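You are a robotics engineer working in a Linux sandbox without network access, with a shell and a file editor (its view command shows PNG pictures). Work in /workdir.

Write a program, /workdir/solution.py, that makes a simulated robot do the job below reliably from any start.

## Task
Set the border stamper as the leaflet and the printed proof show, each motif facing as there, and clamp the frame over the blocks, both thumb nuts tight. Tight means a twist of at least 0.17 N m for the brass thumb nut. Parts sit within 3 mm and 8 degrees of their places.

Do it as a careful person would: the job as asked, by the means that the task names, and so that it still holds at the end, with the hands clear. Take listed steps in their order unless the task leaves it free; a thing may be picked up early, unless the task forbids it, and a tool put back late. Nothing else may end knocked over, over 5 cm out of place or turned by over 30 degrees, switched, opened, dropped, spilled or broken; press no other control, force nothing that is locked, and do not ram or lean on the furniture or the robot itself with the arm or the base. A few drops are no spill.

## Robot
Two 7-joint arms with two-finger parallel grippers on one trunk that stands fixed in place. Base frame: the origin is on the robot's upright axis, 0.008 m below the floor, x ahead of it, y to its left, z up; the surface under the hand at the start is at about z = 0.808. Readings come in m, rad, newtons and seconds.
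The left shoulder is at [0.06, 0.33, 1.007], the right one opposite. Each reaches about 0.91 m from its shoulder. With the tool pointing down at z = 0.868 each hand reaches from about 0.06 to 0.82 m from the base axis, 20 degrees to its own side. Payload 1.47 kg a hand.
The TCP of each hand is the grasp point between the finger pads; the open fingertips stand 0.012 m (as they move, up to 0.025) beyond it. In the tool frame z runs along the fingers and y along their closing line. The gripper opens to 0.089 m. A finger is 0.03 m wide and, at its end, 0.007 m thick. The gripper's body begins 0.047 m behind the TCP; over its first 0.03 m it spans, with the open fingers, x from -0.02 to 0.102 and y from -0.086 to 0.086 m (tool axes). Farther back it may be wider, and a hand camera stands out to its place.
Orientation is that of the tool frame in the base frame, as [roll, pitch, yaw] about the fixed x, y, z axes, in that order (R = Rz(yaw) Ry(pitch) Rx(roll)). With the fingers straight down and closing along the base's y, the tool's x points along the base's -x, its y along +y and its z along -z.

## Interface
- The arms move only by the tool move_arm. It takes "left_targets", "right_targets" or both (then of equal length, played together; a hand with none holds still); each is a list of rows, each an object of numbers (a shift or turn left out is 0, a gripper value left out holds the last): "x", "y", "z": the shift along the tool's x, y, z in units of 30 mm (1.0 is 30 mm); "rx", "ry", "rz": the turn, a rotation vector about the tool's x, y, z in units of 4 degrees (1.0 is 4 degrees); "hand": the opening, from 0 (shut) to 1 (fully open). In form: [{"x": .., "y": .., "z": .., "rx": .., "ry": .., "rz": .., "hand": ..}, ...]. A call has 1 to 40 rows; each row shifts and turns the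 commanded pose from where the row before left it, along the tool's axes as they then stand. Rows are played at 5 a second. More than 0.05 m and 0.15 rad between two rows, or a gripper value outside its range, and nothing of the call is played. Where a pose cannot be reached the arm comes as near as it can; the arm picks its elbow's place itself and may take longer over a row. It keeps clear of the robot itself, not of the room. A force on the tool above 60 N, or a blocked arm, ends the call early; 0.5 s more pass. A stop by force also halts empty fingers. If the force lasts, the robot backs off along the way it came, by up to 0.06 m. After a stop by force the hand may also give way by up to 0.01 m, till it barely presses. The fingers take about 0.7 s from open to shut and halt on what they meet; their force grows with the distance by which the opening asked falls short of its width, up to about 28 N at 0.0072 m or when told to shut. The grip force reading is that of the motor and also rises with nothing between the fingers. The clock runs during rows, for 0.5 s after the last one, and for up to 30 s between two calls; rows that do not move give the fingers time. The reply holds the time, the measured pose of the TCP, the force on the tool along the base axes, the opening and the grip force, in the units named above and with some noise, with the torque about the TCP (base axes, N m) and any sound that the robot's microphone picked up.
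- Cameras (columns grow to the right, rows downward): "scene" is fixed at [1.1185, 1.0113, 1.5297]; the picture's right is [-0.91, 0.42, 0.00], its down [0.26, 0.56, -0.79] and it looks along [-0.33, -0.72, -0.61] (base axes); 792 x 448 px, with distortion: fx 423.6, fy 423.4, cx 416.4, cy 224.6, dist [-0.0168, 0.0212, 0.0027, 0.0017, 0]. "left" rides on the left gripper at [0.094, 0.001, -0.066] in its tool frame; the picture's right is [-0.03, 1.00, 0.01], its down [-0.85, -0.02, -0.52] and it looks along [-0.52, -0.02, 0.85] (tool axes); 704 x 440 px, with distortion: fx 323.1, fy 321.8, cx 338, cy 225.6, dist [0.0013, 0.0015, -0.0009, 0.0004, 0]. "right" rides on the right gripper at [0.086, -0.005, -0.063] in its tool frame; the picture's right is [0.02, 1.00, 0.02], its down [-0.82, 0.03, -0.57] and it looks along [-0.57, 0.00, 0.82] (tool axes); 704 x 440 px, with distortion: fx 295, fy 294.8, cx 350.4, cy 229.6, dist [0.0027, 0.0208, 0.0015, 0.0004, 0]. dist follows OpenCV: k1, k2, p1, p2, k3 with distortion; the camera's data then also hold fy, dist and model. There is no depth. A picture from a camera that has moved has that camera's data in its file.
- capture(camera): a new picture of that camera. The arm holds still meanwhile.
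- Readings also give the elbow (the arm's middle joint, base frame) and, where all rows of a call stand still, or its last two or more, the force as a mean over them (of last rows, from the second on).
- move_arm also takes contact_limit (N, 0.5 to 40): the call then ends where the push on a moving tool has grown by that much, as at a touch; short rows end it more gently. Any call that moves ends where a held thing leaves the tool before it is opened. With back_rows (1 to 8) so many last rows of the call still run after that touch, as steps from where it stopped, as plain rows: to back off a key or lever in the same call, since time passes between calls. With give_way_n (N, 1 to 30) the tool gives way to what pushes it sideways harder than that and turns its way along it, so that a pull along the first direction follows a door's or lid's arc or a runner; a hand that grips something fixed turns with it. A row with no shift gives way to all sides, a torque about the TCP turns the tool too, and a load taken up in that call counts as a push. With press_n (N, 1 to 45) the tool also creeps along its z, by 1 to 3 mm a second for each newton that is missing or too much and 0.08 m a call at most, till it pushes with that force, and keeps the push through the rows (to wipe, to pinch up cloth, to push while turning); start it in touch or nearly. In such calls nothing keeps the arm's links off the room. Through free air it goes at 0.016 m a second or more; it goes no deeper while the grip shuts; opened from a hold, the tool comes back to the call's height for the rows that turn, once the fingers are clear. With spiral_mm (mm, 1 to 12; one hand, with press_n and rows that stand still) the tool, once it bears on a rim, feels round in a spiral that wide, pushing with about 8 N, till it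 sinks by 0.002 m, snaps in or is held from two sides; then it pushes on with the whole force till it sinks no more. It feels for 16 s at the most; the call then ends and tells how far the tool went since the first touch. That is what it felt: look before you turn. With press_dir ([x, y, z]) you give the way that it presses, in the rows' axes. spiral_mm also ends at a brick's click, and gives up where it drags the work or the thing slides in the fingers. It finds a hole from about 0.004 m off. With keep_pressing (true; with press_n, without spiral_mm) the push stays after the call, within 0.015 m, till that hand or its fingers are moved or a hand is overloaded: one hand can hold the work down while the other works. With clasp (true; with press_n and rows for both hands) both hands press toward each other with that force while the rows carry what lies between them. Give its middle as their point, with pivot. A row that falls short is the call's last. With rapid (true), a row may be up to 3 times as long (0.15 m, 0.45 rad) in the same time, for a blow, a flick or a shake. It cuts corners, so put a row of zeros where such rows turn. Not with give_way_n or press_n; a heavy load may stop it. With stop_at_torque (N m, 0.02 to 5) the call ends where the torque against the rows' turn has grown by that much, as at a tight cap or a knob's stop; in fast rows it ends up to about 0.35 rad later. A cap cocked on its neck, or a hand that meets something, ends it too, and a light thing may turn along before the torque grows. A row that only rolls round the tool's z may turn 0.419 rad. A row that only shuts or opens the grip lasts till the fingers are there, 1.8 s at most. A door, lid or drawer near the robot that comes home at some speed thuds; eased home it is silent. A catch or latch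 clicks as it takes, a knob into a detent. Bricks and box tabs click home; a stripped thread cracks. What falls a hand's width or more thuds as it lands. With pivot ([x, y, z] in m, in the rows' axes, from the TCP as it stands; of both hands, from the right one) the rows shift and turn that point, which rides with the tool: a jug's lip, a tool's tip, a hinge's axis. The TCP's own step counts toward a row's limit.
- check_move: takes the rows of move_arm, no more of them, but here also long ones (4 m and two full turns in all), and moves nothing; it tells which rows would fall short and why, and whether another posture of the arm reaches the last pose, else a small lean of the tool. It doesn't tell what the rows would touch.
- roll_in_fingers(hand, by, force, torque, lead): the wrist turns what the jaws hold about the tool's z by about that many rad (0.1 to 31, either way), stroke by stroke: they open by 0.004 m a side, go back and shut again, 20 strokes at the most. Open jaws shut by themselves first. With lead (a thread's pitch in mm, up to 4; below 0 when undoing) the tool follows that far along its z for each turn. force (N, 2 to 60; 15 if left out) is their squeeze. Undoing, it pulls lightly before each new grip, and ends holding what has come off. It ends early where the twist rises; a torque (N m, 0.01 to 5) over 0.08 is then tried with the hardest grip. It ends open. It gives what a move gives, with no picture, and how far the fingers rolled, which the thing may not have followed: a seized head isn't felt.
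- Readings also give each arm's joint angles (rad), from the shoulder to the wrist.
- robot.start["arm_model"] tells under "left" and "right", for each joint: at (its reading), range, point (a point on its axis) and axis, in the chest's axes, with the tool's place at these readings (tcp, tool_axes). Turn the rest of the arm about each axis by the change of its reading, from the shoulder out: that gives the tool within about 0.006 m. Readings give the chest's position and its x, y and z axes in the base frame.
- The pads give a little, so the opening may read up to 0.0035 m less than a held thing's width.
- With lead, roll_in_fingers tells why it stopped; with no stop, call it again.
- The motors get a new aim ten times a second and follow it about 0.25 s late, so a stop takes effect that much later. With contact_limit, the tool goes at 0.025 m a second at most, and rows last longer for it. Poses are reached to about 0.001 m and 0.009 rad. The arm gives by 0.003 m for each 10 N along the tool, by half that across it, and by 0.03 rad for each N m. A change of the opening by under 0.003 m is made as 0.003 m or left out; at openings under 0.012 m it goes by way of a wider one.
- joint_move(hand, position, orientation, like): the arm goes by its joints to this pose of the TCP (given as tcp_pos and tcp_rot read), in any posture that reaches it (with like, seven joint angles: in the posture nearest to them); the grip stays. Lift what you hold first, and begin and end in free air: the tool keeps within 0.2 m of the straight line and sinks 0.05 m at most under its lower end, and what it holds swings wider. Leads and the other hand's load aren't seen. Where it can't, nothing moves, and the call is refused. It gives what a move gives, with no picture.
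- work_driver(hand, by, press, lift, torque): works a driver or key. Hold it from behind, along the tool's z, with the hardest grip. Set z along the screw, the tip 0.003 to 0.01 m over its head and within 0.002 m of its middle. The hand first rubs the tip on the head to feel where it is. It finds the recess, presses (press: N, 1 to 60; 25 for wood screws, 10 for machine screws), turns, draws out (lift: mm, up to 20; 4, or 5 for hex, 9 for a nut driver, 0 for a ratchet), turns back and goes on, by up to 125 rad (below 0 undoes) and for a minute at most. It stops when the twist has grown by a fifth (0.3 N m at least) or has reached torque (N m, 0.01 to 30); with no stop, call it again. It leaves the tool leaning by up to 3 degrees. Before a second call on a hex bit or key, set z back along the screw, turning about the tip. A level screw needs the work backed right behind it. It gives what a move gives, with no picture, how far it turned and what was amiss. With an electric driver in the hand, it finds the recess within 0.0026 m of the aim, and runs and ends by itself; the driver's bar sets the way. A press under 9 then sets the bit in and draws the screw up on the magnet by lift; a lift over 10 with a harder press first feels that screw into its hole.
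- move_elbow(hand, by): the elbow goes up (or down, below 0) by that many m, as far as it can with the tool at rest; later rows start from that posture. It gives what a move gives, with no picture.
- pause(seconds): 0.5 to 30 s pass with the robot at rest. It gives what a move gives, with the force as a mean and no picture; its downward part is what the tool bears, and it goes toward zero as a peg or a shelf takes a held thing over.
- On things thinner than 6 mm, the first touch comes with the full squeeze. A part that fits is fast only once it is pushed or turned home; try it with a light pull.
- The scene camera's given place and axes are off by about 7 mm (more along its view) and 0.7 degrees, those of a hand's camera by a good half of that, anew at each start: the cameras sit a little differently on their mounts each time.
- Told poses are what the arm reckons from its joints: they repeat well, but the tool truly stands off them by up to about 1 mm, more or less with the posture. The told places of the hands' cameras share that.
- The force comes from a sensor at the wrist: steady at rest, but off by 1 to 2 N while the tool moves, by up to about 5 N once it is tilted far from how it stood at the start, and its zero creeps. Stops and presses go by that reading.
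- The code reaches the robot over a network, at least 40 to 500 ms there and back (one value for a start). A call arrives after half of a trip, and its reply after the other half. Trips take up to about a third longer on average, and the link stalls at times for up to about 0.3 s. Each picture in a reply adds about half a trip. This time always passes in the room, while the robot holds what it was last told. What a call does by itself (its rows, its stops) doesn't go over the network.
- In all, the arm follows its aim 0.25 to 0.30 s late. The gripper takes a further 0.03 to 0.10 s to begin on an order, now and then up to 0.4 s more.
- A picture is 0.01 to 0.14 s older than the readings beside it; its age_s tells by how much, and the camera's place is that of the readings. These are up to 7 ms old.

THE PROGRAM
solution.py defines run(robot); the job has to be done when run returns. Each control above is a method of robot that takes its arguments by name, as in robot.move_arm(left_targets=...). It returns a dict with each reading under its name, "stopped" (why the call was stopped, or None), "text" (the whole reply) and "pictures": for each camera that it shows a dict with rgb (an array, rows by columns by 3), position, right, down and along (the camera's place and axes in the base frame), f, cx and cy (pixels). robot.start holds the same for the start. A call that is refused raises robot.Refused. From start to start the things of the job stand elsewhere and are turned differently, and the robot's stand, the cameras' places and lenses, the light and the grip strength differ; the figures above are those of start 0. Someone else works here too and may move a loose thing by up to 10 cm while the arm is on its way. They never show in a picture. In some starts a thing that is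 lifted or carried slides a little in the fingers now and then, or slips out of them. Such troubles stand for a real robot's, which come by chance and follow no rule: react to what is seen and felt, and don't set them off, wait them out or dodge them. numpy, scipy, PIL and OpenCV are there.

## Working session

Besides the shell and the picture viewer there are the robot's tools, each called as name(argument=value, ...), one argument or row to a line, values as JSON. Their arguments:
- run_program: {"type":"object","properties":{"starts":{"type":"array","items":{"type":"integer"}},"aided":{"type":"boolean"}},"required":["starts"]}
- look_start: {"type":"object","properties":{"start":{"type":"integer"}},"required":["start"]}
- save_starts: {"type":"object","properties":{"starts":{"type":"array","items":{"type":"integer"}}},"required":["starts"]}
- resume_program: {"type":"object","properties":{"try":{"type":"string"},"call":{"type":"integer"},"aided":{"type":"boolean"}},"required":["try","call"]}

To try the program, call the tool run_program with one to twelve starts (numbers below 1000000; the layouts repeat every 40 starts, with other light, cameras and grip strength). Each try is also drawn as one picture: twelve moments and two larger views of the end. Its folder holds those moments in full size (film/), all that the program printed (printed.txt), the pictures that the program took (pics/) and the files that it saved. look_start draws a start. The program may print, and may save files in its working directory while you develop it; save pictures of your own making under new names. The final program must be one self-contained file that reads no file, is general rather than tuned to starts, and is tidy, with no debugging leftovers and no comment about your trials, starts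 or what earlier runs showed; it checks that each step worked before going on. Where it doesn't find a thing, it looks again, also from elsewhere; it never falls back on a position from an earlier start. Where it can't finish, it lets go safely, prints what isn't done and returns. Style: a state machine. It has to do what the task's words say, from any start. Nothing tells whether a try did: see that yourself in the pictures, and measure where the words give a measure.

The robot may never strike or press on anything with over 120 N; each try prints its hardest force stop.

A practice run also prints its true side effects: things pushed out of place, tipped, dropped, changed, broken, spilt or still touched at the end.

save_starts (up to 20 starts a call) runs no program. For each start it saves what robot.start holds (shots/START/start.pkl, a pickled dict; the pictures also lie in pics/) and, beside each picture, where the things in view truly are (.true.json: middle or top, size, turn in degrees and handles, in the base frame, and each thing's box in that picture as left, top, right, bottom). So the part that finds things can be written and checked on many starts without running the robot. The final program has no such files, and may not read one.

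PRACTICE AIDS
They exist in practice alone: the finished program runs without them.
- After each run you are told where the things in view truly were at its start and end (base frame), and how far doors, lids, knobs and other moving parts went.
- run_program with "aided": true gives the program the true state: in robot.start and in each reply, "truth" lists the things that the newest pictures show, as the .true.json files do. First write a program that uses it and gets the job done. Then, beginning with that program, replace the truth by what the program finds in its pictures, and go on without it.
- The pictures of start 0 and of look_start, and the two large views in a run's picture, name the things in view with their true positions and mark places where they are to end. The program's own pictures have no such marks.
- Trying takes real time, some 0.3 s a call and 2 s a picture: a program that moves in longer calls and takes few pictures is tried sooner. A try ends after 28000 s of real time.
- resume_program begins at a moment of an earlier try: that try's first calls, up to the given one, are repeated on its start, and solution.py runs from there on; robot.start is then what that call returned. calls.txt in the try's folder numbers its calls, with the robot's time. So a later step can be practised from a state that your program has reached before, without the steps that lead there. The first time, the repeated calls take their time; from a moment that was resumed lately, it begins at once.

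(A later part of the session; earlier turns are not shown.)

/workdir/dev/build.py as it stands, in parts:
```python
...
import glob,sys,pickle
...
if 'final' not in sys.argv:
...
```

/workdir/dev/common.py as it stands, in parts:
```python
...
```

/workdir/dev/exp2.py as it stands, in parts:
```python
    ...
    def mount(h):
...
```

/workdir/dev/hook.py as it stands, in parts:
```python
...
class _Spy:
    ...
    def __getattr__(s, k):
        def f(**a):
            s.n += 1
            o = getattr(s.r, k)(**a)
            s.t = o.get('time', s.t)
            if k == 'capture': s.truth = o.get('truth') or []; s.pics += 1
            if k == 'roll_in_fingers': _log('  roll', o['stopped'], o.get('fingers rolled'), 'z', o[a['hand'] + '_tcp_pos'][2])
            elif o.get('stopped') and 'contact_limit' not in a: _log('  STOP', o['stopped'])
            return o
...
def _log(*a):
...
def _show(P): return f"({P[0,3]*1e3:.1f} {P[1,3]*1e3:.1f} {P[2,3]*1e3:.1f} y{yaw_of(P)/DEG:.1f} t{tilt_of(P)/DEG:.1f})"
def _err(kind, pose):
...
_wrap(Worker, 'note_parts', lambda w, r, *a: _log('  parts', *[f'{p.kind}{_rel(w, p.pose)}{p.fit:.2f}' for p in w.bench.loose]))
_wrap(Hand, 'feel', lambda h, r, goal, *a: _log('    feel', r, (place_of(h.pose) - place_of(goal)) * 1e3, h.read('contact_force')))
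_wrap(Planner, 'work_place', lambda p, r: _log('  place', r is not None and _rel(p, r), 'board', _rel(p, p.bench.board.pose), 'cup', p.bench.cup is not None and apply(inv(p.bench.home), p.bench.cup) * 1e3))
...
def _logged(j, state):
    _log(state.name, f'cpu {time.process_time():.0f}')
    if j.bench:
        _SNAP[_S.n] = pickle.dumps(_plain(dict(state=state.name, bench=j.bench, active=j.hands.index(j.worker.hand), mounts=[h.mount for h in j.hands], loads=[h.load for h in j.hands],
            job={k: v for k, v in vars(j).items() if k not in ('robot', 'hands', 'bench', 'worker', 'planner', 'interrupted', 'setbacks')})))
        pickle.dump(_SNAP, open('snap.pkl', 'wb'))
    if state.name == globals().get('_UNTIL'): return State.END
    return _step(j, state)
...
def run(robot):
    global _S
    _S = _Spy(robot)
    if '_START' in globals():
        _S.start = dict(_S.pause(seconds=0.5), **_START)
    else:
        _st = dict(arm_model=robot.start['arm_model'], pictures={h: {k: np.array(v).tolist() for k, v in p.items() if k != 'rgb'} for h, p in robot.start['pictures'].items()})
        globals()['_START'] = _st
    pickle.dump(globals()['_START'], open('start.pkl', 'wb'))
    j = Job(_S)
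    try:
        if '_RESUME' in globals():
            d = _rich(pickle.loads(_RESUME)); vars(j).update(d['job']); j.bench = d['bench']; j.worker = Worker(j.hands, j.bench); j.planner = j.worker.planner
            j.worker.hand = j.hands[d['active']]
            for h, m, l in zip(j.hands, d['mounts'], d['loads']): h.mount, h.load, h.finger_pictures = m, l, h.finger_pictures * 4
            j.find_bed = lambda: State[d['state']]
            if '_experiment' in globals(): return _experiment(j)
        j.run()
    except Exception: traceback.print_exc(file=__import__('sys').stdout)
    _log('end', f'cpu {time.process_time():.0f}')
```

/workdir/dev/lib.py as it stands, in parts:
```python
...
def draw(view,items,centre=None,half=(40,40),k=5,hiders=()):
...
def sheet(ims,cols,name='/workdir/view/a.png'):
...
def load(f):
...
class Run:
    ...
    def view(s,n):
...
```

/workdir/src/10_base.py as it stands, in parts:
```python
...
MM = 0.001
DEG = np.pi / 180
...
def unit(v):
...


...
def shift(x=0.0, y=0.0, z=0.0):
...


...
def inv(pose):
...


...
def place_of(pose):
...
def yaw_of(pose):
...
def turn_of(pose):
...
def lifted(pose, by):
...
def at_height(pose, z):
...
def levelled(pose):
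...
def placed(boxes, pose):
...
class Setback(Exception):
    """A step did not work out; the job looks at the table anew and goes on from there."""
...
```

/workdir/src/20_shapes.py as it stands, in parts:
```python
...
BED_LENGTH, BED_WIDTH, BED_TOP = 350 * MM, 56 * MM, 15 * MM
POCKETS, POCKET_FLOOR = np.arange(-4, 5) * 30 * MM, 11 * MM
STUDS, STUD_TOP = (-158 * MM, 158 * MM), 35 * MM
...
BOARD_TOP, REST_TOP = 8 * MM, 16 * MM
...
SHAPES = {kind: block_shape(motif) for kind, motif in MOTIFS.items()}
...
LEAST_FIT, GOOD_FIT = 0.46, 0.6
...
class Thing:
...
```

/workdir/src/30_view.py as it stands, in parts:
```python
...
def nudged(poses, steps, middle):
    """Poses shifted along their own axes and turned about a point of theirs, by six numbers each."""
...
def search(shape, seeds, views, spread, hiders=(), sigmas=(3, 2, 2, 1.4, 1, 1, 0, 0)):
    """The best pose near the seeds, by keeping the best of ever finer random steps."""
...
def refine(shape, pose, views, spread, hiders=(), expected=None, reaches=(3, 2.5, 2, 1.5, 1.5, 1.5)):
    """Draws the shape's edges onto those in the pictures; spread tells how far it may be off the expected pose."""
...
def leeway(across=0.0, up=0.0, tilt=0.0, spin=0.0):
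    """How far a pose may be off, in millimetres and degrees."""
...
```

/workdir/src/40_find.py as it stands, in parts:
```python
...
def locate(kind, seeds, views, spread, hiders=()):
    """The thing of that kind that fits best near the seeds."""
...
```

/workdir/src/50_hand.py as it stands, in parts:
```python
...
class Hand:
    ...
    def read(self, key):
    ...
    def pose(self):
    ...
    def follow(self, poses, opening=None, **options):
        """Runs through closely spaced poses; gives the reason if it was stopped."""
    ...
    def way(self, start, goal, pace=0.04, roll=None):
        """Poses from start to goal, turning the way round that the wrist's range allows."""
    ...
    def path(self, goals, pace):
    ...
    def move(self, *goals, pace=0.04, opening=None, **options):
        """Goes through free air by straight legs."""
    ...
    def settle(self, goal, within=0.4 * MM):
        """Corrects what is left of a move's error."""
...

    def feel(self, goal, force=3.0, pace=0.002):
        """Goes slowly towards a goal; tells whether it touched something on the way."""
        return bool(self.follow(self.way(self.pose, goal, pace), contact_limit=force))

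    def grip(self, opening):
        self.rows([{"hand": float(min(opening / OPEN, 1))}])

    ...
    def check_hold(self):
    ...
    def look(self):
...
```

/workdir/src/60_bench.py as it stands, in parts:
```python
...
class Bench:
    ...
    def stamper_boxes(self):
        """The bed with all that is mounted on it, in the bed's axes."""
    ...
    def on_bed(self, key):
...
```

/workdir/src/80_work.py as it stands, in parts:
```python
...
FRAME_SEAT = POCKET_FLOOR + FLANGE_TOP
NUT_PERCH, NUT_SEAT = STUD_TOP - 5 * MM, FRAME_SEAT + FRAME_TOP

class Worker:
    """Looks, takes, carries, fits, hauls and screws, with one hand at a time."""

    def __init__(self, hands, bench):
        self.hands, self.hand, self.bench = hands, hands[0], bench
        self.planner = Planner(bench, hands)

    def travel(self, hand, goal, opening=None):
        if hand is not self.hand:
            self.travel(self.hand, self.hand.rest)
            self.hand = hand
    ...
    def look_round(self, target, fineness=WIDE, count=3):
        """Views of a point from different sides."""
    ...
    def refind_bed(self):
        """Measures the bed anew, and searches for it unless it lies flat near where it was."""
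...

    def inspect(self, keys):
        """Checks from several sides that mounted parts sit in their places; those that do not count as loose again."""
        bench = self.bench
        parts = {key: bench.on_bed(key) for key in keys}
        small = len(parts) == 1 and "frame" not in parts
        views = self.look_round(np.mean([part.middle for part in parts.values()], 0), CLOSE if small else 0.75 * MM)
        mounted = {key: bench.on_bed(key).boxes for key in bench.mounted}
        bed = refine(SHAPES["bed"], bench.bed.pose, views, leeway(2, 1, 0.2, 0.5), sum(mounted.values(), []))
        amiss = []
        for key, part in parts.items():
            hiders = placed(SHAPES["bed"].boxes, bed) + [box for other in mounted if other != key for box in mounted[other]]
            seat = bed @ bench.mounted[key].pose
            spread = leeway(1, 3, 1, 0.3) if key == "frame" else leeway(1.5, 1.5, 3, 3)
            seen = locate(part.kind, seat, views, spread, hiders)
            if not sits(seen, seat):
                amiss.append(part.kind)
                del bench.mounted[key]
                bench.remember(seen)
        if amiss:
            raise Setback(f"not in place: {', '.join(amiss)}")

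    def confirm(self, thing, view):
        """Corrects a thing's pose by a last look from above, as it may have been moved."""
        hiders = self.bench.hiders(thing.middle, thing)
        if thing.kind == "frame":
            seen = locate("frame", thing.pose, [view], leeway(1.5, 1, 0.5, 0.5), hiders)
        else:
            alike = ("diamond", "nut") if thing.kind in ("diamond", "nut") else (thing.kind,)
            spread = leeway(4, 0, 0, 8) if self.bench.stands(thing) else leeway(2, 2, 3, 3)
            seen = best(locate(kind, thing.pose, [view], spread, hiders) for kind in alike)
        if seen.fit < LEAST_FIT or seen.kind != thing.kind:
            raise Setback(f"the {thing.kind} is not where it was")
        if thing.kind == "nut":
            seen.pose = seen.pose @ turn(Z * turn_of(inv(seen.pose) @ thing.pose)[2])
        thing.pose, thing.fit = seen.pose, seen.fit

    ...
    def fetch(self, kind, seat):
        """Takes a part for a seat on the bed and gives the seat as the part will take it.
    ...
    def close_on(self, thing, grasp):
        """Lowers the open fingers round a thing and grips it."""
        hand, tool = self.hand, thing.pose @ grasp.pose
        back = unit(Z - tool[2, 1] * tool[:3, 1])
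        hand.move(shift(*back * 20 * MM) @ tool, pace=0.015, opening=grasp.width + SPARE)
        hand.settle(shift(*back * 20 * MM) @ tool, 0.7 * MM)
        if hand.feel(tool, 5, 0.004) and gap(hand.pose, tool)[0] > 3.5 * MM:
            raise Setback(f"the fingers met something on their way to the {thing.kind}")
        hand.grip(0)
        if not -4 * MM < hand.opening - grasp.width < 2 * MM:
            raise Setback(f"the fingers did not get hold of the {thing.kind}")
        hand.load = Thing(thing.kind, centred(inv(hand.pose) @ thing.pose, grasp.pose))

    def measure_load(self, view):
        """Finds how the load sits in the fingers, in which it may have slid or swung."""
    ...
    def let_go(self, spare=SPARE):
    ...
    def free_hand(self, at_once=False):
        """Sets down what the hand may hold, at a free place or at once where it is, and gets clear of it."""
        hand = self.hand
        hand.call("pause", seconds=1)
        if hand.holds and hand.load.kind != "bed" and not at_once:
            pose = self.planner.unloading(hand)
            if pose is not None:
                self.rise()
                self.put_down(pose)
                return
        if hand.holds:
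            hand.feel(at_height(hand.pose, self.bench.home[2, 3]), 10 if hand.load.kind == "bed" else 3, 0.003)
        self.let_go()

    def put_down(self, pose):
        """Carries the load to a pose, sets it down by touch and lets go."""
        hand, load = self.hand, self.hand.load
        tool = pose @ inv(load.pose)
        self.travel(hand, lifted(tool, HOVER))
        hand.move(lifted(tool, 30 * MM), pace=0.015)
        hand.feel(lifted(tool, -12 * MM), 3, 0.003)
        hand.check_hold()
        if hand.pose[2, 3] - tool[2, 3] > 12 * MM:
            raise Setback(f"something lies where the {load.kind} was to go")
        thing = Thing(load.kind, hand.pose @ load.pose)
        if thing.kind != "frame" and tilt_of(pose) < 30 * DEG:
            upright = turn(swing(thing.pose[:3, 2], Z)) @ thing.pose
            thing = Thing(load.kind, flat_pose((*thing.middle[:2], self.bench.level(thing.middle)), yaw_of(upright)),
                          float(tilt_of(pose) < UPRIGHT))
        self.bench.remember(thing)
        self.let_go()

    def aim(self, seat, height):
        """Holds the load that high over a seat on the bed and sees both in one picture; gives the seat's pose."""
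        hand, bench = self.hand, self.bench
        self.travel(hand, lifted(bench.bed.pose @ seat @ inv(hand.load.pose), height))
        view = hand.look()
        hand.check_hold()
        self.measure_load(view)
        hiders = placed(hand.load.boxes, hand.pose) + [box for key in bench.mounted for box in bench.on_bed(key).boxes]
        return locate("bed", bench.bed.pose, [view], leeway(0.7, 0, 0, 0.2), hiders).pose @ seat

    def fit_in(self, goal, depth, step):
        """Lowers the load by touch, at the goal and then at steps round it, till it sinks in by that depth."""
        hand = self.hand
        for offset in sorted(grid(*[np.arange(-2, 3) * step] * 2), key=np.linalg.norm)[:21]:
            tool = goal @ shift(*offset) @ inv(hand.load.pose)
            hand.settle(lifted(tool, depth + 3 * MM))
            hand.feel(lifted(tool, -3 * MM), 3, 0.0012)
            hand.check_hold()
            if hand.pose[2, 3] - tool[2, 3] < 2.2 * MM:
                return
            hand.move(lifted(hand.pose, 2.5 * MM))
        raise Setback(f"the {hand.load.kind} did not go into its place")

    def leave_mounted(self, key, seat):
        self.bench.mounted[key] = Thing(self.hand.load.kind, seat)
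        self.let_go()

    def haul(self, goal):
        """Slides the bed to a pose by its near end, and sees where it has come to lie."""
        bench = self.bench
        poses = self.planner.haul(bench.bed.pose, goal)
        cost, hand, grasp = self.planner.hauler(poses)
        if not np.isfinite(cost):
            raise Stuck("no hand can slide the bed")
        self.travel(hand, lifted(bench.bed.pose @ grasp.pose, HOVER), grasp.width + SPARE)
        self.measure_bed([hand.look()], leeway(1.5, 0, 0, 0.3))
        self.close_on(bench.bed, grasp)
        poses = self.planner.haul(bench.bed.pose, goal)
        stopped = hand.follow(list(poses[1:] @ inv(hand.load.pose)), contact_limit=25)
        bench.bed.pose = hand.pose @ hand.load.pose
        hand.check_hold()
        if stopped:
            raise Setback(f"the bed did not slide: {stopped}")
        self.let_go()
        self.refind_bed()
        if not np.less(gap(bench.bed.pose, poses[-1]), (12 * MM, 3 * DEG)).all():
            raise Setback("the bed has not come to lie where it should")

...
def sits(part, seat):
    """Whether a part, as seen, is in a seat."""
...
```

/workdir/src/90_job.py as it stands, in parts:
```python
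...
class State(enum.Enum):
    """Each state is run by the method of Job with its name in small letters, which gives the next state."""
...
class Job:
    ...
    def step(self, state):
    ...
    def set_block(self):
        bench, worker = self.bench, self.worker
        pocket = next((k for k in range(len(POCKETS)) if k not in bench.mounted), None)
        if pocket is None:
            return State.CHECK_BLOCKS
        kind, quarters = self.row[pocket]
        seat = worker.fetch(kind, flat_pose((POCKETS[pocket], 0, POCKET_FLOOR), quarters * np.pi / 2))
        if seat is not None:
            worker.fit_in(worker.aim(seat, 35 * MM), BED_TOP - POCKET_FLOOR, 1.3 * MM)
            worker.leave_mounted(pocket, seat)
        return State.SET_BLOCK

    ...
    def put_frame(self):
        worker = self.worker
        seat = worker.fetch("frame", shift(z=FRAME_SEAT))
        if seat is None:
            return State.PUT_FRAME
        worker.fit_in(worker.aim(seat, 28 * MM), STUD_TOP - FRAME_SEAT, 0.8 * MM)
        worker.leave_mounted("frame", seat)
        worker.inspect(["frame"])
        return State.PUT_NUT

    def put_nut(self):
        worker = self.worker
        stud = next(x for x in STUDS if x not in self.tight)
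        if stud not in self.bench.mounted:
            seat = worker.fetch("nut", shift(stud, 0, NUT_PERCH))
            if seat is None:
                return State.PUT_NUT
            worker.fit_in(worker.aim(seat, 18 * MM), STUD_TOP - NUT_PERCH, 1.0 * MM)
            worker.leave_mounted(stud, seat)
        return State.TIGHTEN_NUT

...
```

```bash
cd /workdir && cut -c1-150 runs/016_start0/log.txt; sed -i "s/('robot', 'hands',/('find_bed', 'robot', 'hands',/; s/except Exception: traceback.print_exc(file=__import__('sys').stdout)/except Exception as e: _log(traceback.format_exc()); _print('CRASH', repr(e)[:150], [f.name for f in traceback.extract_tb(e.__traceback__)][-4:])/" dev/hook.py; cat > dev/t.py <<'E'
from lib import *
R=Run('016_start0');ims=[]
for n in (4,6):
    v=R.view(n);L=R.looks[n-1]
    ims.append(draw(v,[(SHAPES['frame'],L['pose']@L['load'][1])] if L['load'] else [],None,(130,220),2.2))
sheet(ims,2)
E
cd dev; timeout 100 python t.py
```

```text
[10 p3 787s]   bed (314.7 -46.1 5.9 y-14.9 t0.0) 0.69 err[-1.5 -0.1  0.2] y0.6 t0
[13 p4 794s]   confirm left frame (-17.4 -87.4 16.8 y177.1 t1.8) 0.66 err[ 0.1 -0.   0.6] y-0.3 t0
[17 p4 801s]     feel False [ 0.3  0.4 -0.9] [ 0.5 -0.8  0.1]
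[18 p4 803s]   held frame 42.0 (-3.4 -0.0 28.0 y0.0 t167.8)
[22 p5 809s]   load (-2.8 0.1 28.1 y0.1 t167.8) err[1.1 0.2 0.3] y-0.3 t2
[22 p5 809s]   aim (-0.4 1.8 0.0 y0.1 t0.0) err[-0.4 -1.5  0.2] y0.7 t0
[25 p6 813s]   load (-5.2 -0.2 27.6 y0.0 t167.8) err[-1.5 -0.4  0.6] y0.3 t2
[25 p6 813s]   aim (-0.6 0.7 -0.0 y-0.2 t0.0) err[-0.7 -0.4  0.2] y0.4 t0
[25 p6 813s] PUT_FRAME cpu 7
[25 p6 813s] end cpu 7
```

View /workdir/view/a.png

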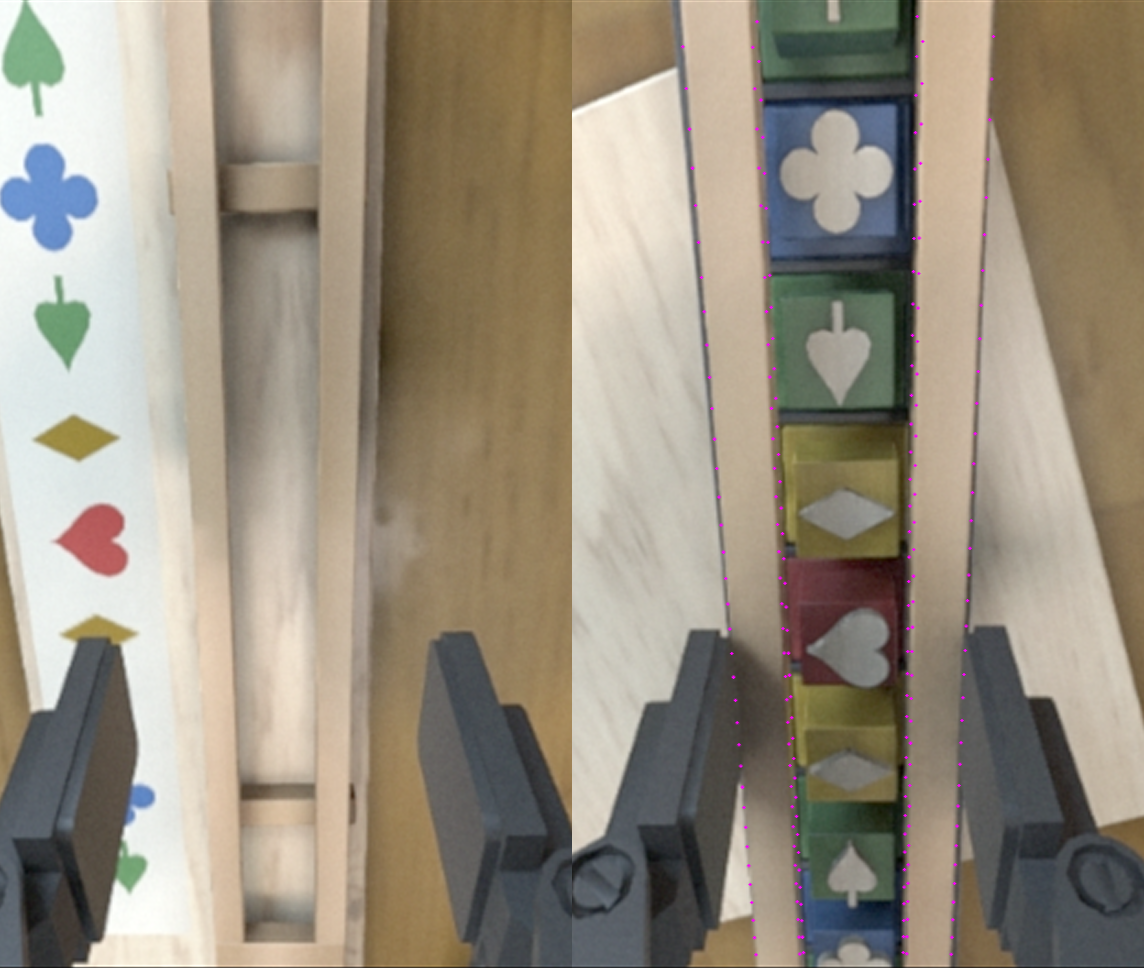

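```bash
cd /workdir && python - <<'E'
p='src/20_shapes.py';s=open(p).read()
s=s.rstrip('\n')+'''


class Assembly:
    """Several things that are fitted to a picture as one shape."""

    def __init__(self, things):
        self.things, self.middle = things, things[0].middle
        self.points = np.concatenate([thing.points for thing in things])
        self.ways = np.concatenate([SHAPES[thing.kind].ways @ thing.pose[:3, :3].T for thing in things])
        self.ends = np.cumsum([len(thing.points) for thing in things])

    def shown(self, rays):
        return np.concatenate([SHAPES[thing.kind].shown(own @ thing.pose[:3, :3])
                               for thing, own in zip(self.things, np.split(rays, self.ends, -2))], -1)


'''
open(p,'w').write(s)
p='src/80_work.py';s=open(p).read()
s=s.replace('''        hiders = placed(hand.load.boxes, hand.pose) + [box for key in bench.mounted for box in bench.on_bed(key).boxes]
        return locate("bed", bench.bed.pose, [view], leeway(0.7, 0, 0, 0.2), hiders).pose @ seat
''','''        return self.sight_stamper(view) @ seat

    def sight_stamper(self, view):
        """The bed's pose by one near view of it and of all that is mounted on it."""
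        hand, bench, spread = self.hand, self.bench, leeway(1, 0, 0, 0.25)
        stamper = Assembly([Thing("bed", np.eye(4)), *bench.mounted.values()])
        hiders = placed(bench.stamper_boxes(), bench.bed.pose) + (placed(hand.load.boxes, hand.pose) if hand.load else [])
        return refine(stamper, search(stamper, bench.bed.pose, [view], spread, hiders, (3, 2, 1.4, 1)), [view], spread, hiders)
''')
s=s.replace('''            if not sits(seen, seat):
''','''            if sits(seen, seat):
                bench.mounted[key].pose = inv(bed) @ refine(SHAPES[part.kind], seat, views, leeway(1, 0, 0, 2), hiders)
            else:
''')
s=s.replace('''            seen = locate("frame", thing.pose, [view], leeway(1.5, 1, 0.5, 0.5), hiders)''','''            seen = locate("frame", thing.pose, [view], leeway(1.5, 0, 0, 0.5) * (0, 1, 1, 1, 1, 1), hiders)''')
s=s.replace('''    def inspect(self, keys):''','''    def measure_stowed_frame(self):
        """Finds just where the frame lies on its rests; once it is in the hand, its ends are out of sight."""
        frame = self.bench.frame
        resting = at_height(levelled(frame.pose), self.bench.home[2, 3] + REST_TOP)
        self.bench.frame = locate("frame", resting, self.look_round(frame.middle), leeway(3, 0, 0, 1))
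        if self.bench.frame.fit < LEAST_FIT:
            raise Setback("the frame is not on its rests")

    def inspect(self, keys):''')
open(p,'w').write(s)
p='src/90_job.py';s=open(p).read()
s=s.replace('''        seat = worker.fetch("frame"''','''        worker.measure_stowed_frame()
        seat = worker.fetch("frame"''')
open(p,'w').write(s)
E
cat > dev/x1.py <<'E'
def _experiment(j):
    w = j.worker; w.refind_bed(); w.inspect(range(9)); w.measure_stowed_frame(); _log(_err('frame', w.bench.frame.pose))
    seat = w.fetch("frame", shift(z=FRAME_SEAT)); h = w.hand
    goal = w.aim(seat, 40 * MM)
    goal = w.aim(seat, 24 * MM)
    j.seat = seat
    globals()['_UNTIL'] = 'PUT_FRAME'; j.step(State.PUT_FRAME)
    for x, y in [(x, 0) for x in range(-4, 5)] + [(0, y) for y in (-3, -2, -1, 1, 2, 3)]:
        tool = goal @ shift(x * MM, y * MM) @ inv(h.load.pose)
        h.settle(lifted(tool, 23 * MM)); e = inv(tool) @ h.pose
        h.feel(lifted(tool, 12 * MM), 2, 0.001)
        _log('peck', x, y, 'yaw', round(yaw_of(e) / DEG, 2), _show(inv(goal) @ h.pose @ h.load.pose), h.read('wrist_torque') * 100)
        h.move(at_height(h.pose, tool[2, 3] + 23 * MM), pace=0.003)
    w.measure_load(h.look())
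E
python dev/build.py resume=014_start0:452 extra=x1.py
```

```text
2017 lines
```

resume_program(
  try="014_start0",
  call=452,
  aided=true,
)

```text
start 0: the program ran to its end; ended at 941 s after 114 calls; force stops 0; side effects: bs frame is still touched; picture: runs/017_start0/film.png
truly, at the start (base frame, m): stamper bed middle [0.788, 0.069, 0.825], turned -140.0 degrees; green leaf block middle [0.638, -0.117, 0.82], turned 174.0 degrees; blue flower block middle [0.554, -0.125, 0.827], turned 99.0 degrees; green leaf block middle [0.506, 0.079, 0.82], turned 117.0 degrees; yellow diamond block middle [0.507, -0.034, 0.827], turned 9.0 degrees; red heart block middle [0.451, -0.231, 0.82], turned -102.0 degrees; yellow diamond block middle [0.405, -0.084, 0.827], turned -169.0 degrees; green leaf block middle [0.559, -0.034, 0.827], turned 150.0 degrees; blue flower block middle [0.373, -0.157, 0.82], turned -22.0 degrees; green leaf block middle [0.466, -0.144, 0.827], turned -76.0 degrees; clamp frame middle [0.758, 0.141, 0.825], turned -75.0 degrees; brass thumb nut middle [0.426, 0.02, 0.815], turned 149.0 degrees; brass thumb nut middle [0.365, -0.036, 0.815], turned -151.0 degrees; block board middle [0.511, -0.075, 0.812], turned -137.0 degrees; filling cup middle [0.466, -0.392, 0.855], turned 70.0 degrees; trigger middle [0.524, -0.5, 0.957], turned to -0.0 degrees (shut 0.0, open 17.0)
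truly, at the end (base frame, m): stamper bed middle [0.519, -0.099, 0.831], turned -154.0 degrees; green leaf block middle [0.465, -0.125, 0.835], turned 26.0 degrees; blue flower block middle [0.6, -0.06, 0.835], turned 116.0 degrees; green leaf block middle [0.573, -0.073, 0.835], turned -154.0 degrees; yellow diamond block middle [0.546, -0.086, 0.835], turned 26.0 degrees; red heart block middle [0.519, -0.099, 0.835], turned -154.0 degrees; yellow diamond block middle [0.492, -0.112, 0.835], turned -154.0 degrees; green leaf block middle [0.41, -0.152, 0.835], turned -154.0 degrees; blue flower block middle [0.438, -0.138, 0.835], turned -154.0 degrees; green leaf block middle [0.627, -0.047, 0.835], turned 26.0 degrees; clamp frame middle [0.518, -0.098, 0.857], turned 26.0 degrees; brass thumb nut middle [0.426, 0.02, 0.815], turned 149.0 degrees; brass thumb nut middle [0.365, -0.036, 0.815], turned -151.0 degrees; block board middle [0.511, -0.075, 0.812], turned -137.0 degrees; wooden clapper middle [0.577, -0.359, 0.831], turned -49.0 degrees; silicone iron rest middle [0.706, -0.296, 0.811], turned -52.0 degrees
truly, parts that move: trigger turns from 0 (shut) to 17 (open) degrees: -0 at the start, -0 to -0 on the way, -0 at the end; spray button slides from 0 (shut) to 5 (open) mm: -0 at the start, -0 to -0 on the way, -0 at the end
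```

```bash
cd /workdir && cut -c1-150 $(ls -d runs/* | tail -1)/log.txt
```

```text
[10 p3 786s]   bed (314.8 -46.2 5.9 y-15.0 t0.0) 0.71 err[-1.7 -0.1  0.2] y0.6 t0
[19 p6 798s]   sits True leaf (0.6 -0.2 -1.0 y0.5 t0.8) 0.72 err[-1.7  1.2 -0.1] y0.1 t0
[19 p6 798s]   sits True flower (0.6 0.3 -1.0 y-90.0 t0.9) 0.70 err[-1.   0.4 -0.1] y0.7 t0
[19 p6 798s]   sits True leaf (-2.6 -0.5 -0.9 y-0.9 t3.4) 0.76 err[ 0.   1.3 -0.1] y-0.2 t0
[19 p6 798s]   sits True diamond (-1.1 0.1 -0.7 y-0.0 t0.9) 0.84 err[-1.4  0.4  0.3] y0.6 t0
[19 p6 798s]   sits True heart (-1.3 -0.2 -0.7 y0.1 t0.7) 0.79 err[-0.5  0.9  0.3] y-0.3 t0
[19 p6 798s]   sits True diamond (0.7 0.3 0.0 y0.1 t1.3) 0.82 err[-1.   0.6  1. ] y-0.3 t0
[19 p6 798s]   sits True leaf (-0.5 0.7 -0.5 y0.2 t5.2) 0.74 err[-1.5 -0.1  0.4] y0.8 t0
[19 p6 798s]   sits True flower (0.6 -1.5 0.0 y-0.2 t0.8) 0.71 err[-0.7  0.3  1. ] y0.5 t0
[19 p6 798s]   sits True leaf (-0.7 -0.7 -0.6 y-0.4 t1.4) 0.73 err[-0.7  1.   0.4] y0.2 t0
[28 p9 817s] err[-1.7  0.  -0.2] y-0.4 t0
[31 p10 824s]   confirm left frame (-16.0 -87.3 16.0 y177.2 t0.0) 0.66 err[-0.9 -0.9 -0.2] y-0.3 t0
[33 p10 828s]     feel False [-0.2  0.1 -0.5] [ 0.4 -0.7  0.2]
[34 p10 830s]   held frame 42.0 (-2.6 -0.0 27.9 y0.0 t168.2)
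[38 p11 836s]   load (-3.1 -0.1 27.8 y0.2 t168.2) err[-1.1 -1.2  0.4] y0.2 t0
[38 p11 836s]   aim (-0.4 1.1 0.0 y0.1 t0.0) err[-0.9 -0.8  0.2] y0.6 t0
[41 p12 841s]   load (-2.5 -0.1 28.0 y0.2 t168.2) err[-0.7 -0.3 -0.1] y-0.2 t0
[41 p12 841s]   aim (-0.5 1.0 0.0 y0.2 t0.0) err[-0.9 -0.7  0.2] y0.8 t0
[41 p12 841s] PUT_FRAME cpu 14
[45 p12 848s]     feel True [ 0.6 -0.1  7.2] [ 0.6 -0.6  0.2]
[45 p12 848s] peck -4 0 yaw -0.09 (-3.5 -0.4 19.2 y0.1 t0.2) [ 7. 15. -1.]
[51 p12 855s]     feel True [ 0.4 -0.4  7.2] [ 0.3 -0.6  0.1]
[51 p12 855s] peck -3 0 yaw 0.13 (-2.9 -0.4 19.2 y0.0 t0.2) [14. -8.  5.]
[55 p12 861s]     feel True [-0.8 -0.7  7.3] [ 0.5 -0.9  0.2]
[55 p12 861s] peck -2 0 yaw 0.02 (-3.1 -0.3 19.3 y0.0 t0.1) [ 9. 16.  2.]
[59 p12 867s]     feel False [ 0.7  0.9 -0.4] [ 0.4 -1.  -0.6]
[59 p12 867s] peck -1 0 yaw -0.04 (0.2 0.6 11.6 y0.0 t0.3) [15.  5.  4.]
[65 p12 876s]     feel False [-0.1 -0.2 -0.8] [ 0.5 -0.4 -0.3]
[65 p12 876s] peck 0 0 yaw 0.13 (-0.2 -0.2 11.2 y-0.0 t0.1) [ 7.  9. -2.]
[68 p12 881s]     feel False [ 0.1 -0.  -1.2] [ 0.7 -0.5 -0.7]
[68 p12 881s] peck 1 0 yaw -0.09 (1.1 -0.2 10.8 y0.1 t0.2) [7. 8. 2.]
[73 p12 888s]     feel True [-0.4 -0.7  6.2] [-0.1 -0.5 -0.2]
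[73 p12 888s] peck 2 0 yaw -0.09 (1.3 -0.5 18.2 y-0.0 t0.1) [3. 4. 0.]
[79 p12 896s]     feel True [ 0.3 -0.   7. ] [ 0.5 -0.7  0.4]
[79 p12 896s] peck 3 0 yaw 0.3 (3.2 -0.1 19.0 y-0.1 t0.0) [12. -4.  1.]
[83 p12 901s]     feel True [ 0.6 -0.5  7.2] [ 0.4 -0.4  0.8]
[83 p12 901s] peck 4 0 yaw -0.26 (4.3 -0.5 19.2 y0.3 t0.2) [6. 7. 2.]
[89 p12 908s]     feel True [ 0.5 -0.3  7. ] [ 0.4 -0.7  0.5]
[89 p12 908s] peck 0 -3 yaw 0.24 (0.3 -3.4 19.0 y-0.2 t0.2) [11.  1.  0.]
[92 p12 913s]     feel True [0.3 0.4 6.9] [ 0.7 -0.5  0.5]
[92 p12 913s] peck 0 -2 yaw -0.37 (0.5 -1.8 18.9 y-0.2 t0.1) [-1. 22.  3.]
[98 p12 920s]     feel True [ 0.2 -0.   6.4] [ 0.4 -0.7  0.6]
[98 p12 920s] peck 0 -1 yaw -0.26 (0.0 -1.0 18.4 y0.3 t0.3) [ 2. 23.  2.]
[104 p12 928s]     feel True [0.4 0.2 5.9] [ 0.3 -0.9  1.1]
[104 p12 928s] peck 0 1 yaw -0.21 (0.7 0.9 17.9 y0.2 t0.4) [ 23. -21.   2.]
[106 p12 932s]     feel True [ 0.5 -0.7  6.1] [ 1.2 -1.5 -0.5]
[106 p12 932s] peck 0 2 yaw -0.26 (0.0 1.0 18.1 y-0.2 t0.3) [  5.   3. -16.]
[111 p12 938s]     feel True [ 0.1 -0.1  7. ] [ 0.6 -0.7 -0.3]
[111 p12 938s] peck 0 3 yaw -0.09 (-0.1 2.8 19.0 y-0.2 t0.3) [ 6.  5. -3.]
[114 p13 940s]   load (-3.5 -0.1 27.8 y-0.1 t168.2) err[-1.8 -0.5 -0.5] y0.2 t0
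```

```bash
cd /workdir && python - <<'E'
p='src/80_work.py';s=open(p).read()
i=s.index('    def fit_in');j=s.index('    def leave_mounted')
s=s[:i]+'''    def fit_in(self, goal, depth):
        """Lowers the load by touch, at the goal and then ever farther round it, till it sinks in by that depth.

        The arm strays a little on each way down, and by much the same each time; the next try allows for that.
        """
        hand, stray = self.hand, np.zeros(6)
        seated = goal @ inv(hand.load.pose)
        along = unit(seated[:3, 0] * (1, 1, 0))
        for x, y in PECKS:
            aimed = shift(*x * along + y * np.cross(Z, along)) @ seated
            tool = nudged(aimed, -stray, np.zeros(3))[0]
            clear = lifted(tool, depth + 3 * MM)
            hand.feel(at_height(hand.pose, clear[2, 3]), clear, lifted(tool, -3 * MM), force=2.2, pace=0.0012)
            hand.check_hold()
            if hand.pose[2, 3] - seated[2, 3] < depth - 1.8 * MM:
                hand.feel(at_height(hand.pose, seated[2, 3] - 3 * MM), force=6, pace=0.0015)
                if hand.pose[2, 3] - seated[2, 3] < 2 * MM:
                    return
            off = inv(at_height(aimed, hand.pose[2, 3])) @ hand.pose
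            stray += 0.6 * np.r_[place_of(off), turn_of(off)]
        raise Setback(f"the {hand.load.kind} did not go into its place")

'''+s[j:]
s=s.replace("hand.feel(tool, 5, 0.004)","hand.feel(tool, force=5, pace=0.004)").replace("hand.feel(lifted(tool, -12 * MM), 3, 0.003)","hand.feel(lifted(tool, -12 * MM))").replace('''10 if hand.load.kind == "bed" else 3, 0.003)''','''force=10 if hand.load.kind == "bed" else 3)''')
s=s.replace('''

class Worker:''','''PECKS = [np.array([np.cos(2.4 * k), 0.55 * np.sin(2.4 * k)]) * k ** 0.6 * 0.6 * MM for k in range(28)]


class Worker:''',1)
s=s.replace('''    def aim(self, seat, height):''','''    def mount(self, key, seat, depth):
        """Fits the load into a seat on the bed that is that deep, and lets go."""
        self.aim(seat, 38 * MM)
        self.fit_in(self.aim(seat, depth + 5 * MM), depth)
        self.bench.mounted[key] = Thing(self.hand.load.kind, seat)
        self.let_go()

    def aim(self, seat, height):''')
i=s.index('    def leave_mounted');j=s.index('    def haul')
s=s[:i]+s[j:]
open(p,'w').write(s)
p='src/50_hand.py';s=open(p).read()
i=s.index('    def feel');j=s.index('    def grip')
s=s[:i]+'''    def feel(self, *goals, force=3.0, pace=0.003):
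        """Goes slowly by straight legs; tells whether it touched something on the way."""
        return bool(self.follow(self.path(goals, pace), contact_limit=force))

'''+s[j:]
open(p,'w').write(s)
p='src/90_job.py';s=open(p).read()
s=s.replace('''            worker.fit_in(worker.aim(seat, 35 * MM), BED_TOP - POCKET_FLOOR, 1.3 * MM)
            worker.leave_mounted(pocket, seat)
''','''            worker.mount(pocket, seat, BED_TOP - POCKET_FLOOR)
''').replace('''        worker.fit_in(worker.aim(seat, 28 * MM), STUD_TOP - FRAME_SEAT, 0.8 * MM)
        worker.leave_mounted("frame", seat)
''','''        worker.mount("frame", seat, STUD_TOP - FRAME_SEAT)
''').replace('''            worker.fit_in(worker.aim(seat, 18 * MM), STUD_TOP - NUT_PERCH, 1.0 * MM)
            worker.leave_mounted(stud, seat)
''','''            worker.mount(stud, seat, STUD_TOP - NUT_PERCH)
''')
open(p,'w').write(s)
p='dev/hook.py';s=open(p).read()
s=s.replace("lambda h, r, goal, *a: _log('    feel', r, (place_of(h.pose) - place_of(goal)) * 1e3,","lambda h, r, *a, **k: _log('    feel', r, (place_of(h.pose) - place_of(a[-1])) * 1e3, f'{yaw_of(inv(a[-1]) @ h.pose) / DEG:.2f}',")
s=s.replace("'z', o[a['hand'] + '_tcp_pos'][2])","'z', o[a['hand'] + '_tcp_pos'][2], o['text'][-200:].replace(chr(10), '|') if o['stopped'] else '')")
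s=s.replace("            elif o.get('stopped')","            elif 'press_n' in a: _log('  press', o['stopped'], [o[h + '_tcp_pos'][2] for h in ('left', 'right')])\n            elif o.get('stopped')")
open(p,'w').write(s)
E
cat > dev/x1.py <<'E'
def _experiment(j):
    j.worker.refind_bed(); j.worker.inspect(range(9)); j.run()
E
python dev/build.py resume=014_start0:452 extra=x1.py
```

```text
2016 lines
```

resume_program(
  try="014_start0",
  call=452,
  aided=true,
)

```text
start 0: the program ran to its end; ended at 4058 s after 1265 calls; force stops 0; side effects: bs nut0 was turned back after it was tightened; picture: runs/018_start0/film.png
truly, at the start (base frame, m): stamper bed middle [0.788, 0.069, 0.825], turned -140.0 degrees; green leaf block middle [0.638, -0.117, 0.82], turned 174.0 degrees; blue flower block middle [0.554, -0.125, 0.827], turned 99.0 degrees; green leaf block middle [0.506, 0.079, 0.82], turned 117.0 degrees; yellow diamond block middle [0.507, -0.034, 0.827], turned 9.0 degrees; red heart block middle [0.451, -0.231, 0.82], turned -102.0 degrees; yellow diamond block middle [0.405, -0.084, 0.827], turned -169.0 degrees; green leaf block middle [0.559, -0.034, 0.827], turned 150.0 degrees; blue flower block middle [0.373, -0.157, 0.82], turned -22.0 degrees; green leaf block middle [0.466, -0.144, 0.827], turned -76.0 degrees; clamp frame middle [0.758, 0.141, 0.825], turned -75.0 degrees; brass thumb nut middle [0.426, 0.02, 0.815], turned 149.0 degrees; brass thumb nut middle [0.365, -0.036, 0.815], turned -151.0 degrees; block board middle [0.511, -0.075, 0.812], turned -137.0 degrees; filling cup middle [0.466, -0.392, 0.855], turned 70.0 degrees; trigger middle [0.524, -0.5, 0.957], turned to -0.0 degrees (shut 0.0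, open 17.0)
truly, at the end (base frame, m): stamper bed middle [0.609, 0.005, 0.832], turned -164.0 degrees; green leaf block middle [0.551, -0.011, 0.837], turned 15.0 degrees; blue flower block middle [0.695, 0.029, 0.835], turned 105.0 degrees; green leaf block middle [0.667, 0.021, 0.835], turned -164.0 degrees; yellow diamond block middle [0.638, 0.013, 0.835], turned 16.0 degrees; red heart block middle [0.609, 0.005, 0.836], turned -164.0 degrees; yellow diamond block middle [0.58, -0.003, 0.836], turned -164.0 degrees; green leaf block middle [0.494, -0.028, 0.837], turned -164.0 degrees; blue flower block middle [0.522, -0.019, 0.837], turned -164.0 degrees; green leaf block middle [0.724, 0.037, 0.834], turned 16.0 degrees; clamp frame middle [0.609, 0.005, 0.834], turned 15.0 degrees; brass thumb nut middle [0.457, -0.038, 0.848], turned -106.0 degrees; brass thumb nut middle [0.761, 0.047, 0.843], turned 144.0 degrees; trigger middle [0.524, -0.5, 0.957], turned to -0.0 degrees (shut 0.0, open 17.0); water sprayer middle [0.521, -0.519, 0.905], turned -100.0 degrees; filling cup middle [0.466, -0.392, 0.855], turned 70.0 degrees
truly, parts that move: trigger turns from 0 (shut) to 17 (open) degrees: -0 at the start, -0 to -0 on the way, -0 at the end; spray button slides from 0 (shut) to 5 (open) mm: -0 at the start, -0 to -0 on the way, -0 at the end
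[138] TIGHTEN_NUT: not in place: nut
[159] PUT_NUT: there is no way to take the nut
[189] PUT_NUT: the nut is not where it was
[219] PUT_NUT: there is no way to take the nut
[249] PUT_NUT: there is no way to take the nut
[306] PUT_NUT: the diamond is not where it was
[363] PUT_NUT: the nut is not where it was
[402] PUT_NUT: there is no way to take the nut
[432] PUT_NUT: the nut is not where it was
[462] PUT_NUT: there is no way to take the nut
[528] PUT_NUT: the leaf is not where it was
[558] PUT_NUT: the diamond is not where it was
[588] PUT_NUT: there is no way to take the nut
[655] PUT_NUT: something lies where the nut was to go
[657] RECOVER: the right hand did not arrive: stopped in row 3 (right hand): the held thing left the tool; the comma
[676] RECOVER: the right hand did not arrive: out of reach
[715] RECOVER: the bed is not in sight
[754] RECOVER: the bed is not in sight
[793] RECOVER: the bed is not in sight
[832] RECOVER: the bed is not in sight
[871] RECOVER: the bed is not in sight
[910] RECOVER: the bed is not in sight
[949] RECOVER: the bed is not in sight
[988] RECOVER: the bed is not in sight
[1027] RECOVER: the bed is not in sight
[1066] RECOVER: the bed is not in sight
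[1105] RECOVER: the bed is not in sight
[1144] RECOVER: the bed is not in sight
[1183] RECOVER: the bed is not in sight
[1222] RECOVER: the bed is not in sight
[1261] RECOVER: the bed is not in sight
[1265] Not done: 1 of the nuts are not tight; the stamper is not back in its place.
```

```bash
cd /workdir && tail -n +11 $(ls -d runs/* | tail -1)/log.txt | cut -c1-170 | head -90
```

```text
[19 p6 800s] FIND_BED cpu 13
[19 p6 800s] PUT_FRAME cpu 13
[31 p10 829s]   confirm left frame (-16.1 -87.2 16.0 y177.1 t0.0) 0.66 err[-0.9 -0.9 -0.2] y-0.3 t0
[34 p10 835s]     feel False [ 0.7 -1.  -0.6] -0.32 [ 0.4 -0.6  0.3]
[35 p10 837s]   held frame 42.0 (-2.8 -0.0 27.6 y-0.0 t167.8)
[39 p11 844s]   load (-3.0 -0.0 27.6 y0.2 t167.8) err[-1.2 -1.   0.3] y0.5 t0
[39 p11 844s]   aim (-0.7 1.1 0.0 y0.1 t0.0) err[-0.5 -0.6  0.2] y0.7 t0
[42 p12 848s]   load (-2.8 -0.1 27.6 y0.2 t167.8) err[-1.5 -0.5  0.3] y0.5 t0
[42 p12 848s]   aim (-0.7 0.8 0.0 y0.1 t0.0) err[-0.6 -0.4  0.2] y0.7 t0
[43 p12 857s]     feel True [ 0.  -0.5  3.4] 0.14 [ 0.6 -0.7  0.3]
[44 p12 858s]     feel False [-0.2 -0.1  3.4] -0.06 [ 0.3 -0.2  3.5]
[55 p15 873s]   sits True frame (-0.6 -0.6 -0.0 y-0.1 t0.7) 0.71 err[-1.9  0.4 -0.2] y0.5 t0
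[55 p15 873s] PUT_NUT cpu 23
[59 p16 886s]   confirm right nut (388.8 -193.3 0.0 y94.0 t0.0) 0.79 err[ 0.5 -0.4  0.1] y-14.5 t0
[63 p16 894s]     feel False [-0.2  0.6  0.6] 0.10 [-0.1 -0.4  0.1]
[64 p16 895s]   held nut 25.2 (-0.7 -0.0 33.8 y150.0 t179.6)
[68 p17 901s]   load (-1.2 -0.1 33.8 y150.0 t179.6) err[-0.1 -1.3 -0.7] y-14.0 t0
[68 p17 901s]   aim (-2.1 0.3 -0.0 y-0.0 t0.0) err[0.5 0.7 0.2] y0.6 t0
[71 p18 906s]   load (-1.1 -0.1 33.8 y150.0 t179.6) err[-0.6 -1.2  0.1] y-14.5 t0
[71 p18 906s]   aim (-1.3 0.1 0.0 y0.1 t0.0) err[-0.3  0.5  0.2] y0.7 t0
[72 p18 911s]     feel True [0.5 0.4 7.8] 0.22 [-0.1 -0.3  0.6]
[73 p18 914s]     feel True [ 0.3 -0.1  7.7] -0.17 [-0.2 -0.5  1. ]
[74 p18 917s]     feel True [ 0.  -0.3  7.7] 0.11 [ 0.1 -0.4  0.2]
[75 p18 920s]     feel True [0.1 0.  7.9] -0.25 [-0.2 -0.2  0.7]
[76 p18 923s]     feel True [-0.7  0.3  7.7] 0.03 [-0.4 -0.7  0.8]
[77 p18 926s]     feel True [ 0.4 -0.1  7.8] 0.13 [-0.1 -0.2  0.8]
[78 p18 929s]     feel True [-0.1  0.   7.6] 0.22 [-0.5 -0.5  0.4]
[79 p18 932s]     feel True [-0.  -0.3  2.6] -0.20 [-0.3 -0.6 -0.2]
[80 p18 934s]     feel False [0.  0.  2.6] 0.00 [-1.3 -1.2  3. ]
[82 p18 937s] TIGHTEN_NUT cpu 29
[85 p18 942s]     feel False [ 0.2 -0.2 -0.4] 0.02 [ 0.  -0.5  0.2]
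[86 p18 944s]   held nut 25.6 (0.5 -0.0 31.3 y-0.0 t179.9)
[87 p18 948s]   press None [1.1691, 0.8745]
[88 p18 1008s]   roll None 14.992 z 0.8724 
[89 p18 1068s]   roll None 14.992 z 0.8707 
[90 p18 1094s]   roll the twist at the wrist rose to the torque asked for 4.416 z 0.8699 81]|chest position: [-0.0002, -0.0, 1.007]|chest axes: [[1.0, 0.0, 0.0], [0.0, 1.
[101 p21 1108s]   sits True nut (0.4 -0.3 -0.2 y-0.7 t3.5) 0.82 err[-0.1  0.1 -0.7] y-8.1 t0
[101 p21 1108s] PUT_NUT cpu 31
[104 p22 1114s]   confirm right nut (305.4 -196.5 -0.0 y-45.6 t0.0) 0.79 err[0.8 0.2 0.1] y-4.1 t0
[106 p22 1118s]     feel False [ 0.1 -0.2 -0.2] 0.11 [ 0.  -0.5  0.4]
[107 p22 1120s]   held nut 26.0 (-0.4 -0.0 33.2 y150.0 t179.7)
[111 p23 1126s]   load (-1.4 -0.2 33.2 y150.0 t179.7) err[-0.6 -1.1 -0.5] y-4.5 t0
[111 p23 1126s]   aim (0.8 -2.9 -0.0 y-1.4 t0.0) err[-0.5  0.3  0.2] y0.2 t0
[114 p24 1131s]   load (-1.4 0.3 33.2 y150.0 t179.7) err[ 0.2 -1.6  0.3] y-4.0 t0
[114 p24 1131s]   aim (0.8 -2.4 -0.0 y-1.3 t0.0) err[-0.3 -0.2  0.2] y0.3 t0
[115 p24 1137s]     feel True [ 0.  -0.2  4.9] 0.35 [ 0.  -0.5 -0.6]
[116 p24 1139s]     feel True [-0.1 -0.2  3. ] -0.00 [-0.1 -0.7  0.4]
[118 p24 1142s] TIGHTEN_NUT cpu 36
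[122 p24 1148s]     feel False [ 0.1 -0.1 -0.3] -0.11 [ 0.  -0.7  0.4]
[123 p24 1150s]   held nut 25.6 (0.0 -0.0 31.7 y0.0 t179.8)
[124 p24 1155s]   press None [1.169, 0.8746]
[125 p24 1213s]   roll None 14.992 z 0.8715 
[126 p24 1276s]   roll None 14.992 z 0.8697 
[127 p24 1302s]   roll the twist at the wrist rose to the torque asked for 4.206 z 0.8715 09]|chest position: [-0.0002, -0.0, 1.007]|chest axes: [[1.0, 0.0, 0.0], [0.0, 1
[138 p27 1316s]   sits False nut (2.2 1.9 -0.2 y13.0 t1.6) 0.81 err[-0.1  0.5 -0.6] y7.6 t0
[138 p27 1316s] !! TIGHTEN_NUT: not in place: nut
[138 p27 1316s] RECOVER cpu 38
[150 p30 1331s]   bed (313.0 -34.8 6.2 y-17.5 t0.0) 0.50 err[4.1 1.4 0.6] y0.0 t0
[159 p33 1343s]   parts nut(469.6 -92.7 -0.0 y145.1 t0.0)0.64
[159 p33 1343s] COUNT_PARTS cpu 50
[159 p33 1343s] PUT_NUT cpu 50
[159 p33 1343s] !! PUT_NUT: there is no way to take the nut
[159 p33 1343s] RECOVER cpu 51
[171 p36 1369s]   bed (317.1 -35.8 6.3 y-17.5 t0.0) 0.68 err[ 0.3 -0.5  0.6] y0.0 t0
[180 p39 1381s]   parts nut(466.1 -94.0 8.2 y12.0 t122.3)0.97
[180 p39 1381s] COUNT_PARTS cpu 74
[180 p39 1381s] PUT_NUT cpu 74
[189 p42 1412s]   parts nut(467.2 -80.9 27.2 y-65.7 t127.3)0.52
[189 p42 1412s] !! PUT_NUT: the nut is not where it was
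[189 p42 1412s] RECOVER cpu 86
[201 p45 1439s]   bed (317.0 -35.5 6.0 y-17.6 t0.0) 0.57 err[ 0.6 -0.6  0.4] y-0.0 t0
[210 p48 1450s]   parts nut(468.8 -83.9 29.8 y-150.4 t7.1)0.85
[210 p48 1450s] COUNT_PARTS cpu 108
[210 p48 1450s] PUT_NUT cpu 108
[219 p51 1481s]   parts leaf(429.2 -74.2 23.4 y162.1 t164.7)0.58 nut(467.3 -84.1 21.1 y41.6 t1.5)0.61
[219 p51 1481s] !! PUT_NUT: there is no way to take the nut
[219 p51 1481s] RECOVER cpu 121
[231 p54 1508s]   bed (316.9 -35.6 5.9 y-17.5 t0.0) 0.60 err[ 0.6 -0.5  0.2] y-0.0 t0
[240 p57 1520s]   parts nut(462.4 -100.7 14.2 y8.8 t47.0)0.79
[240 p57 1520s] COUNT_PARTS cpu 142
[240 p57 1520s] PUT_NUT cpu 142
[249 p60 1550s]   parts nut(471.9 -82.5 21.4 y-147.0 t15.8)0.52
[249 p60 1550s] !! PUT_NUT: there is no way to take the nut
[249 p60 1550s] RECOVER cpu 156
[261 p63 1578s]   bed (317.3 -35.7 6.2 y-17.6 t0.0) 0.60 err[ 0.2 -0.7  0.5] y-0.0 t0
[270 p66 1591s]   parts
[270 p66 1591s] COUNT_PARTS cpu 178
[279 p69 1622s]   parts
[288 p72 1652s]   parts
[297 p75 1677s]   parts diamond(339.6 -49.4 12.2 y98.8 t65.8)0.58 nut(469.6 -96.4 26.7 y-133.8 t45.3)0.61 heart(301.4 -37.3 11.7 y-177.3 t65.2)0.48
```

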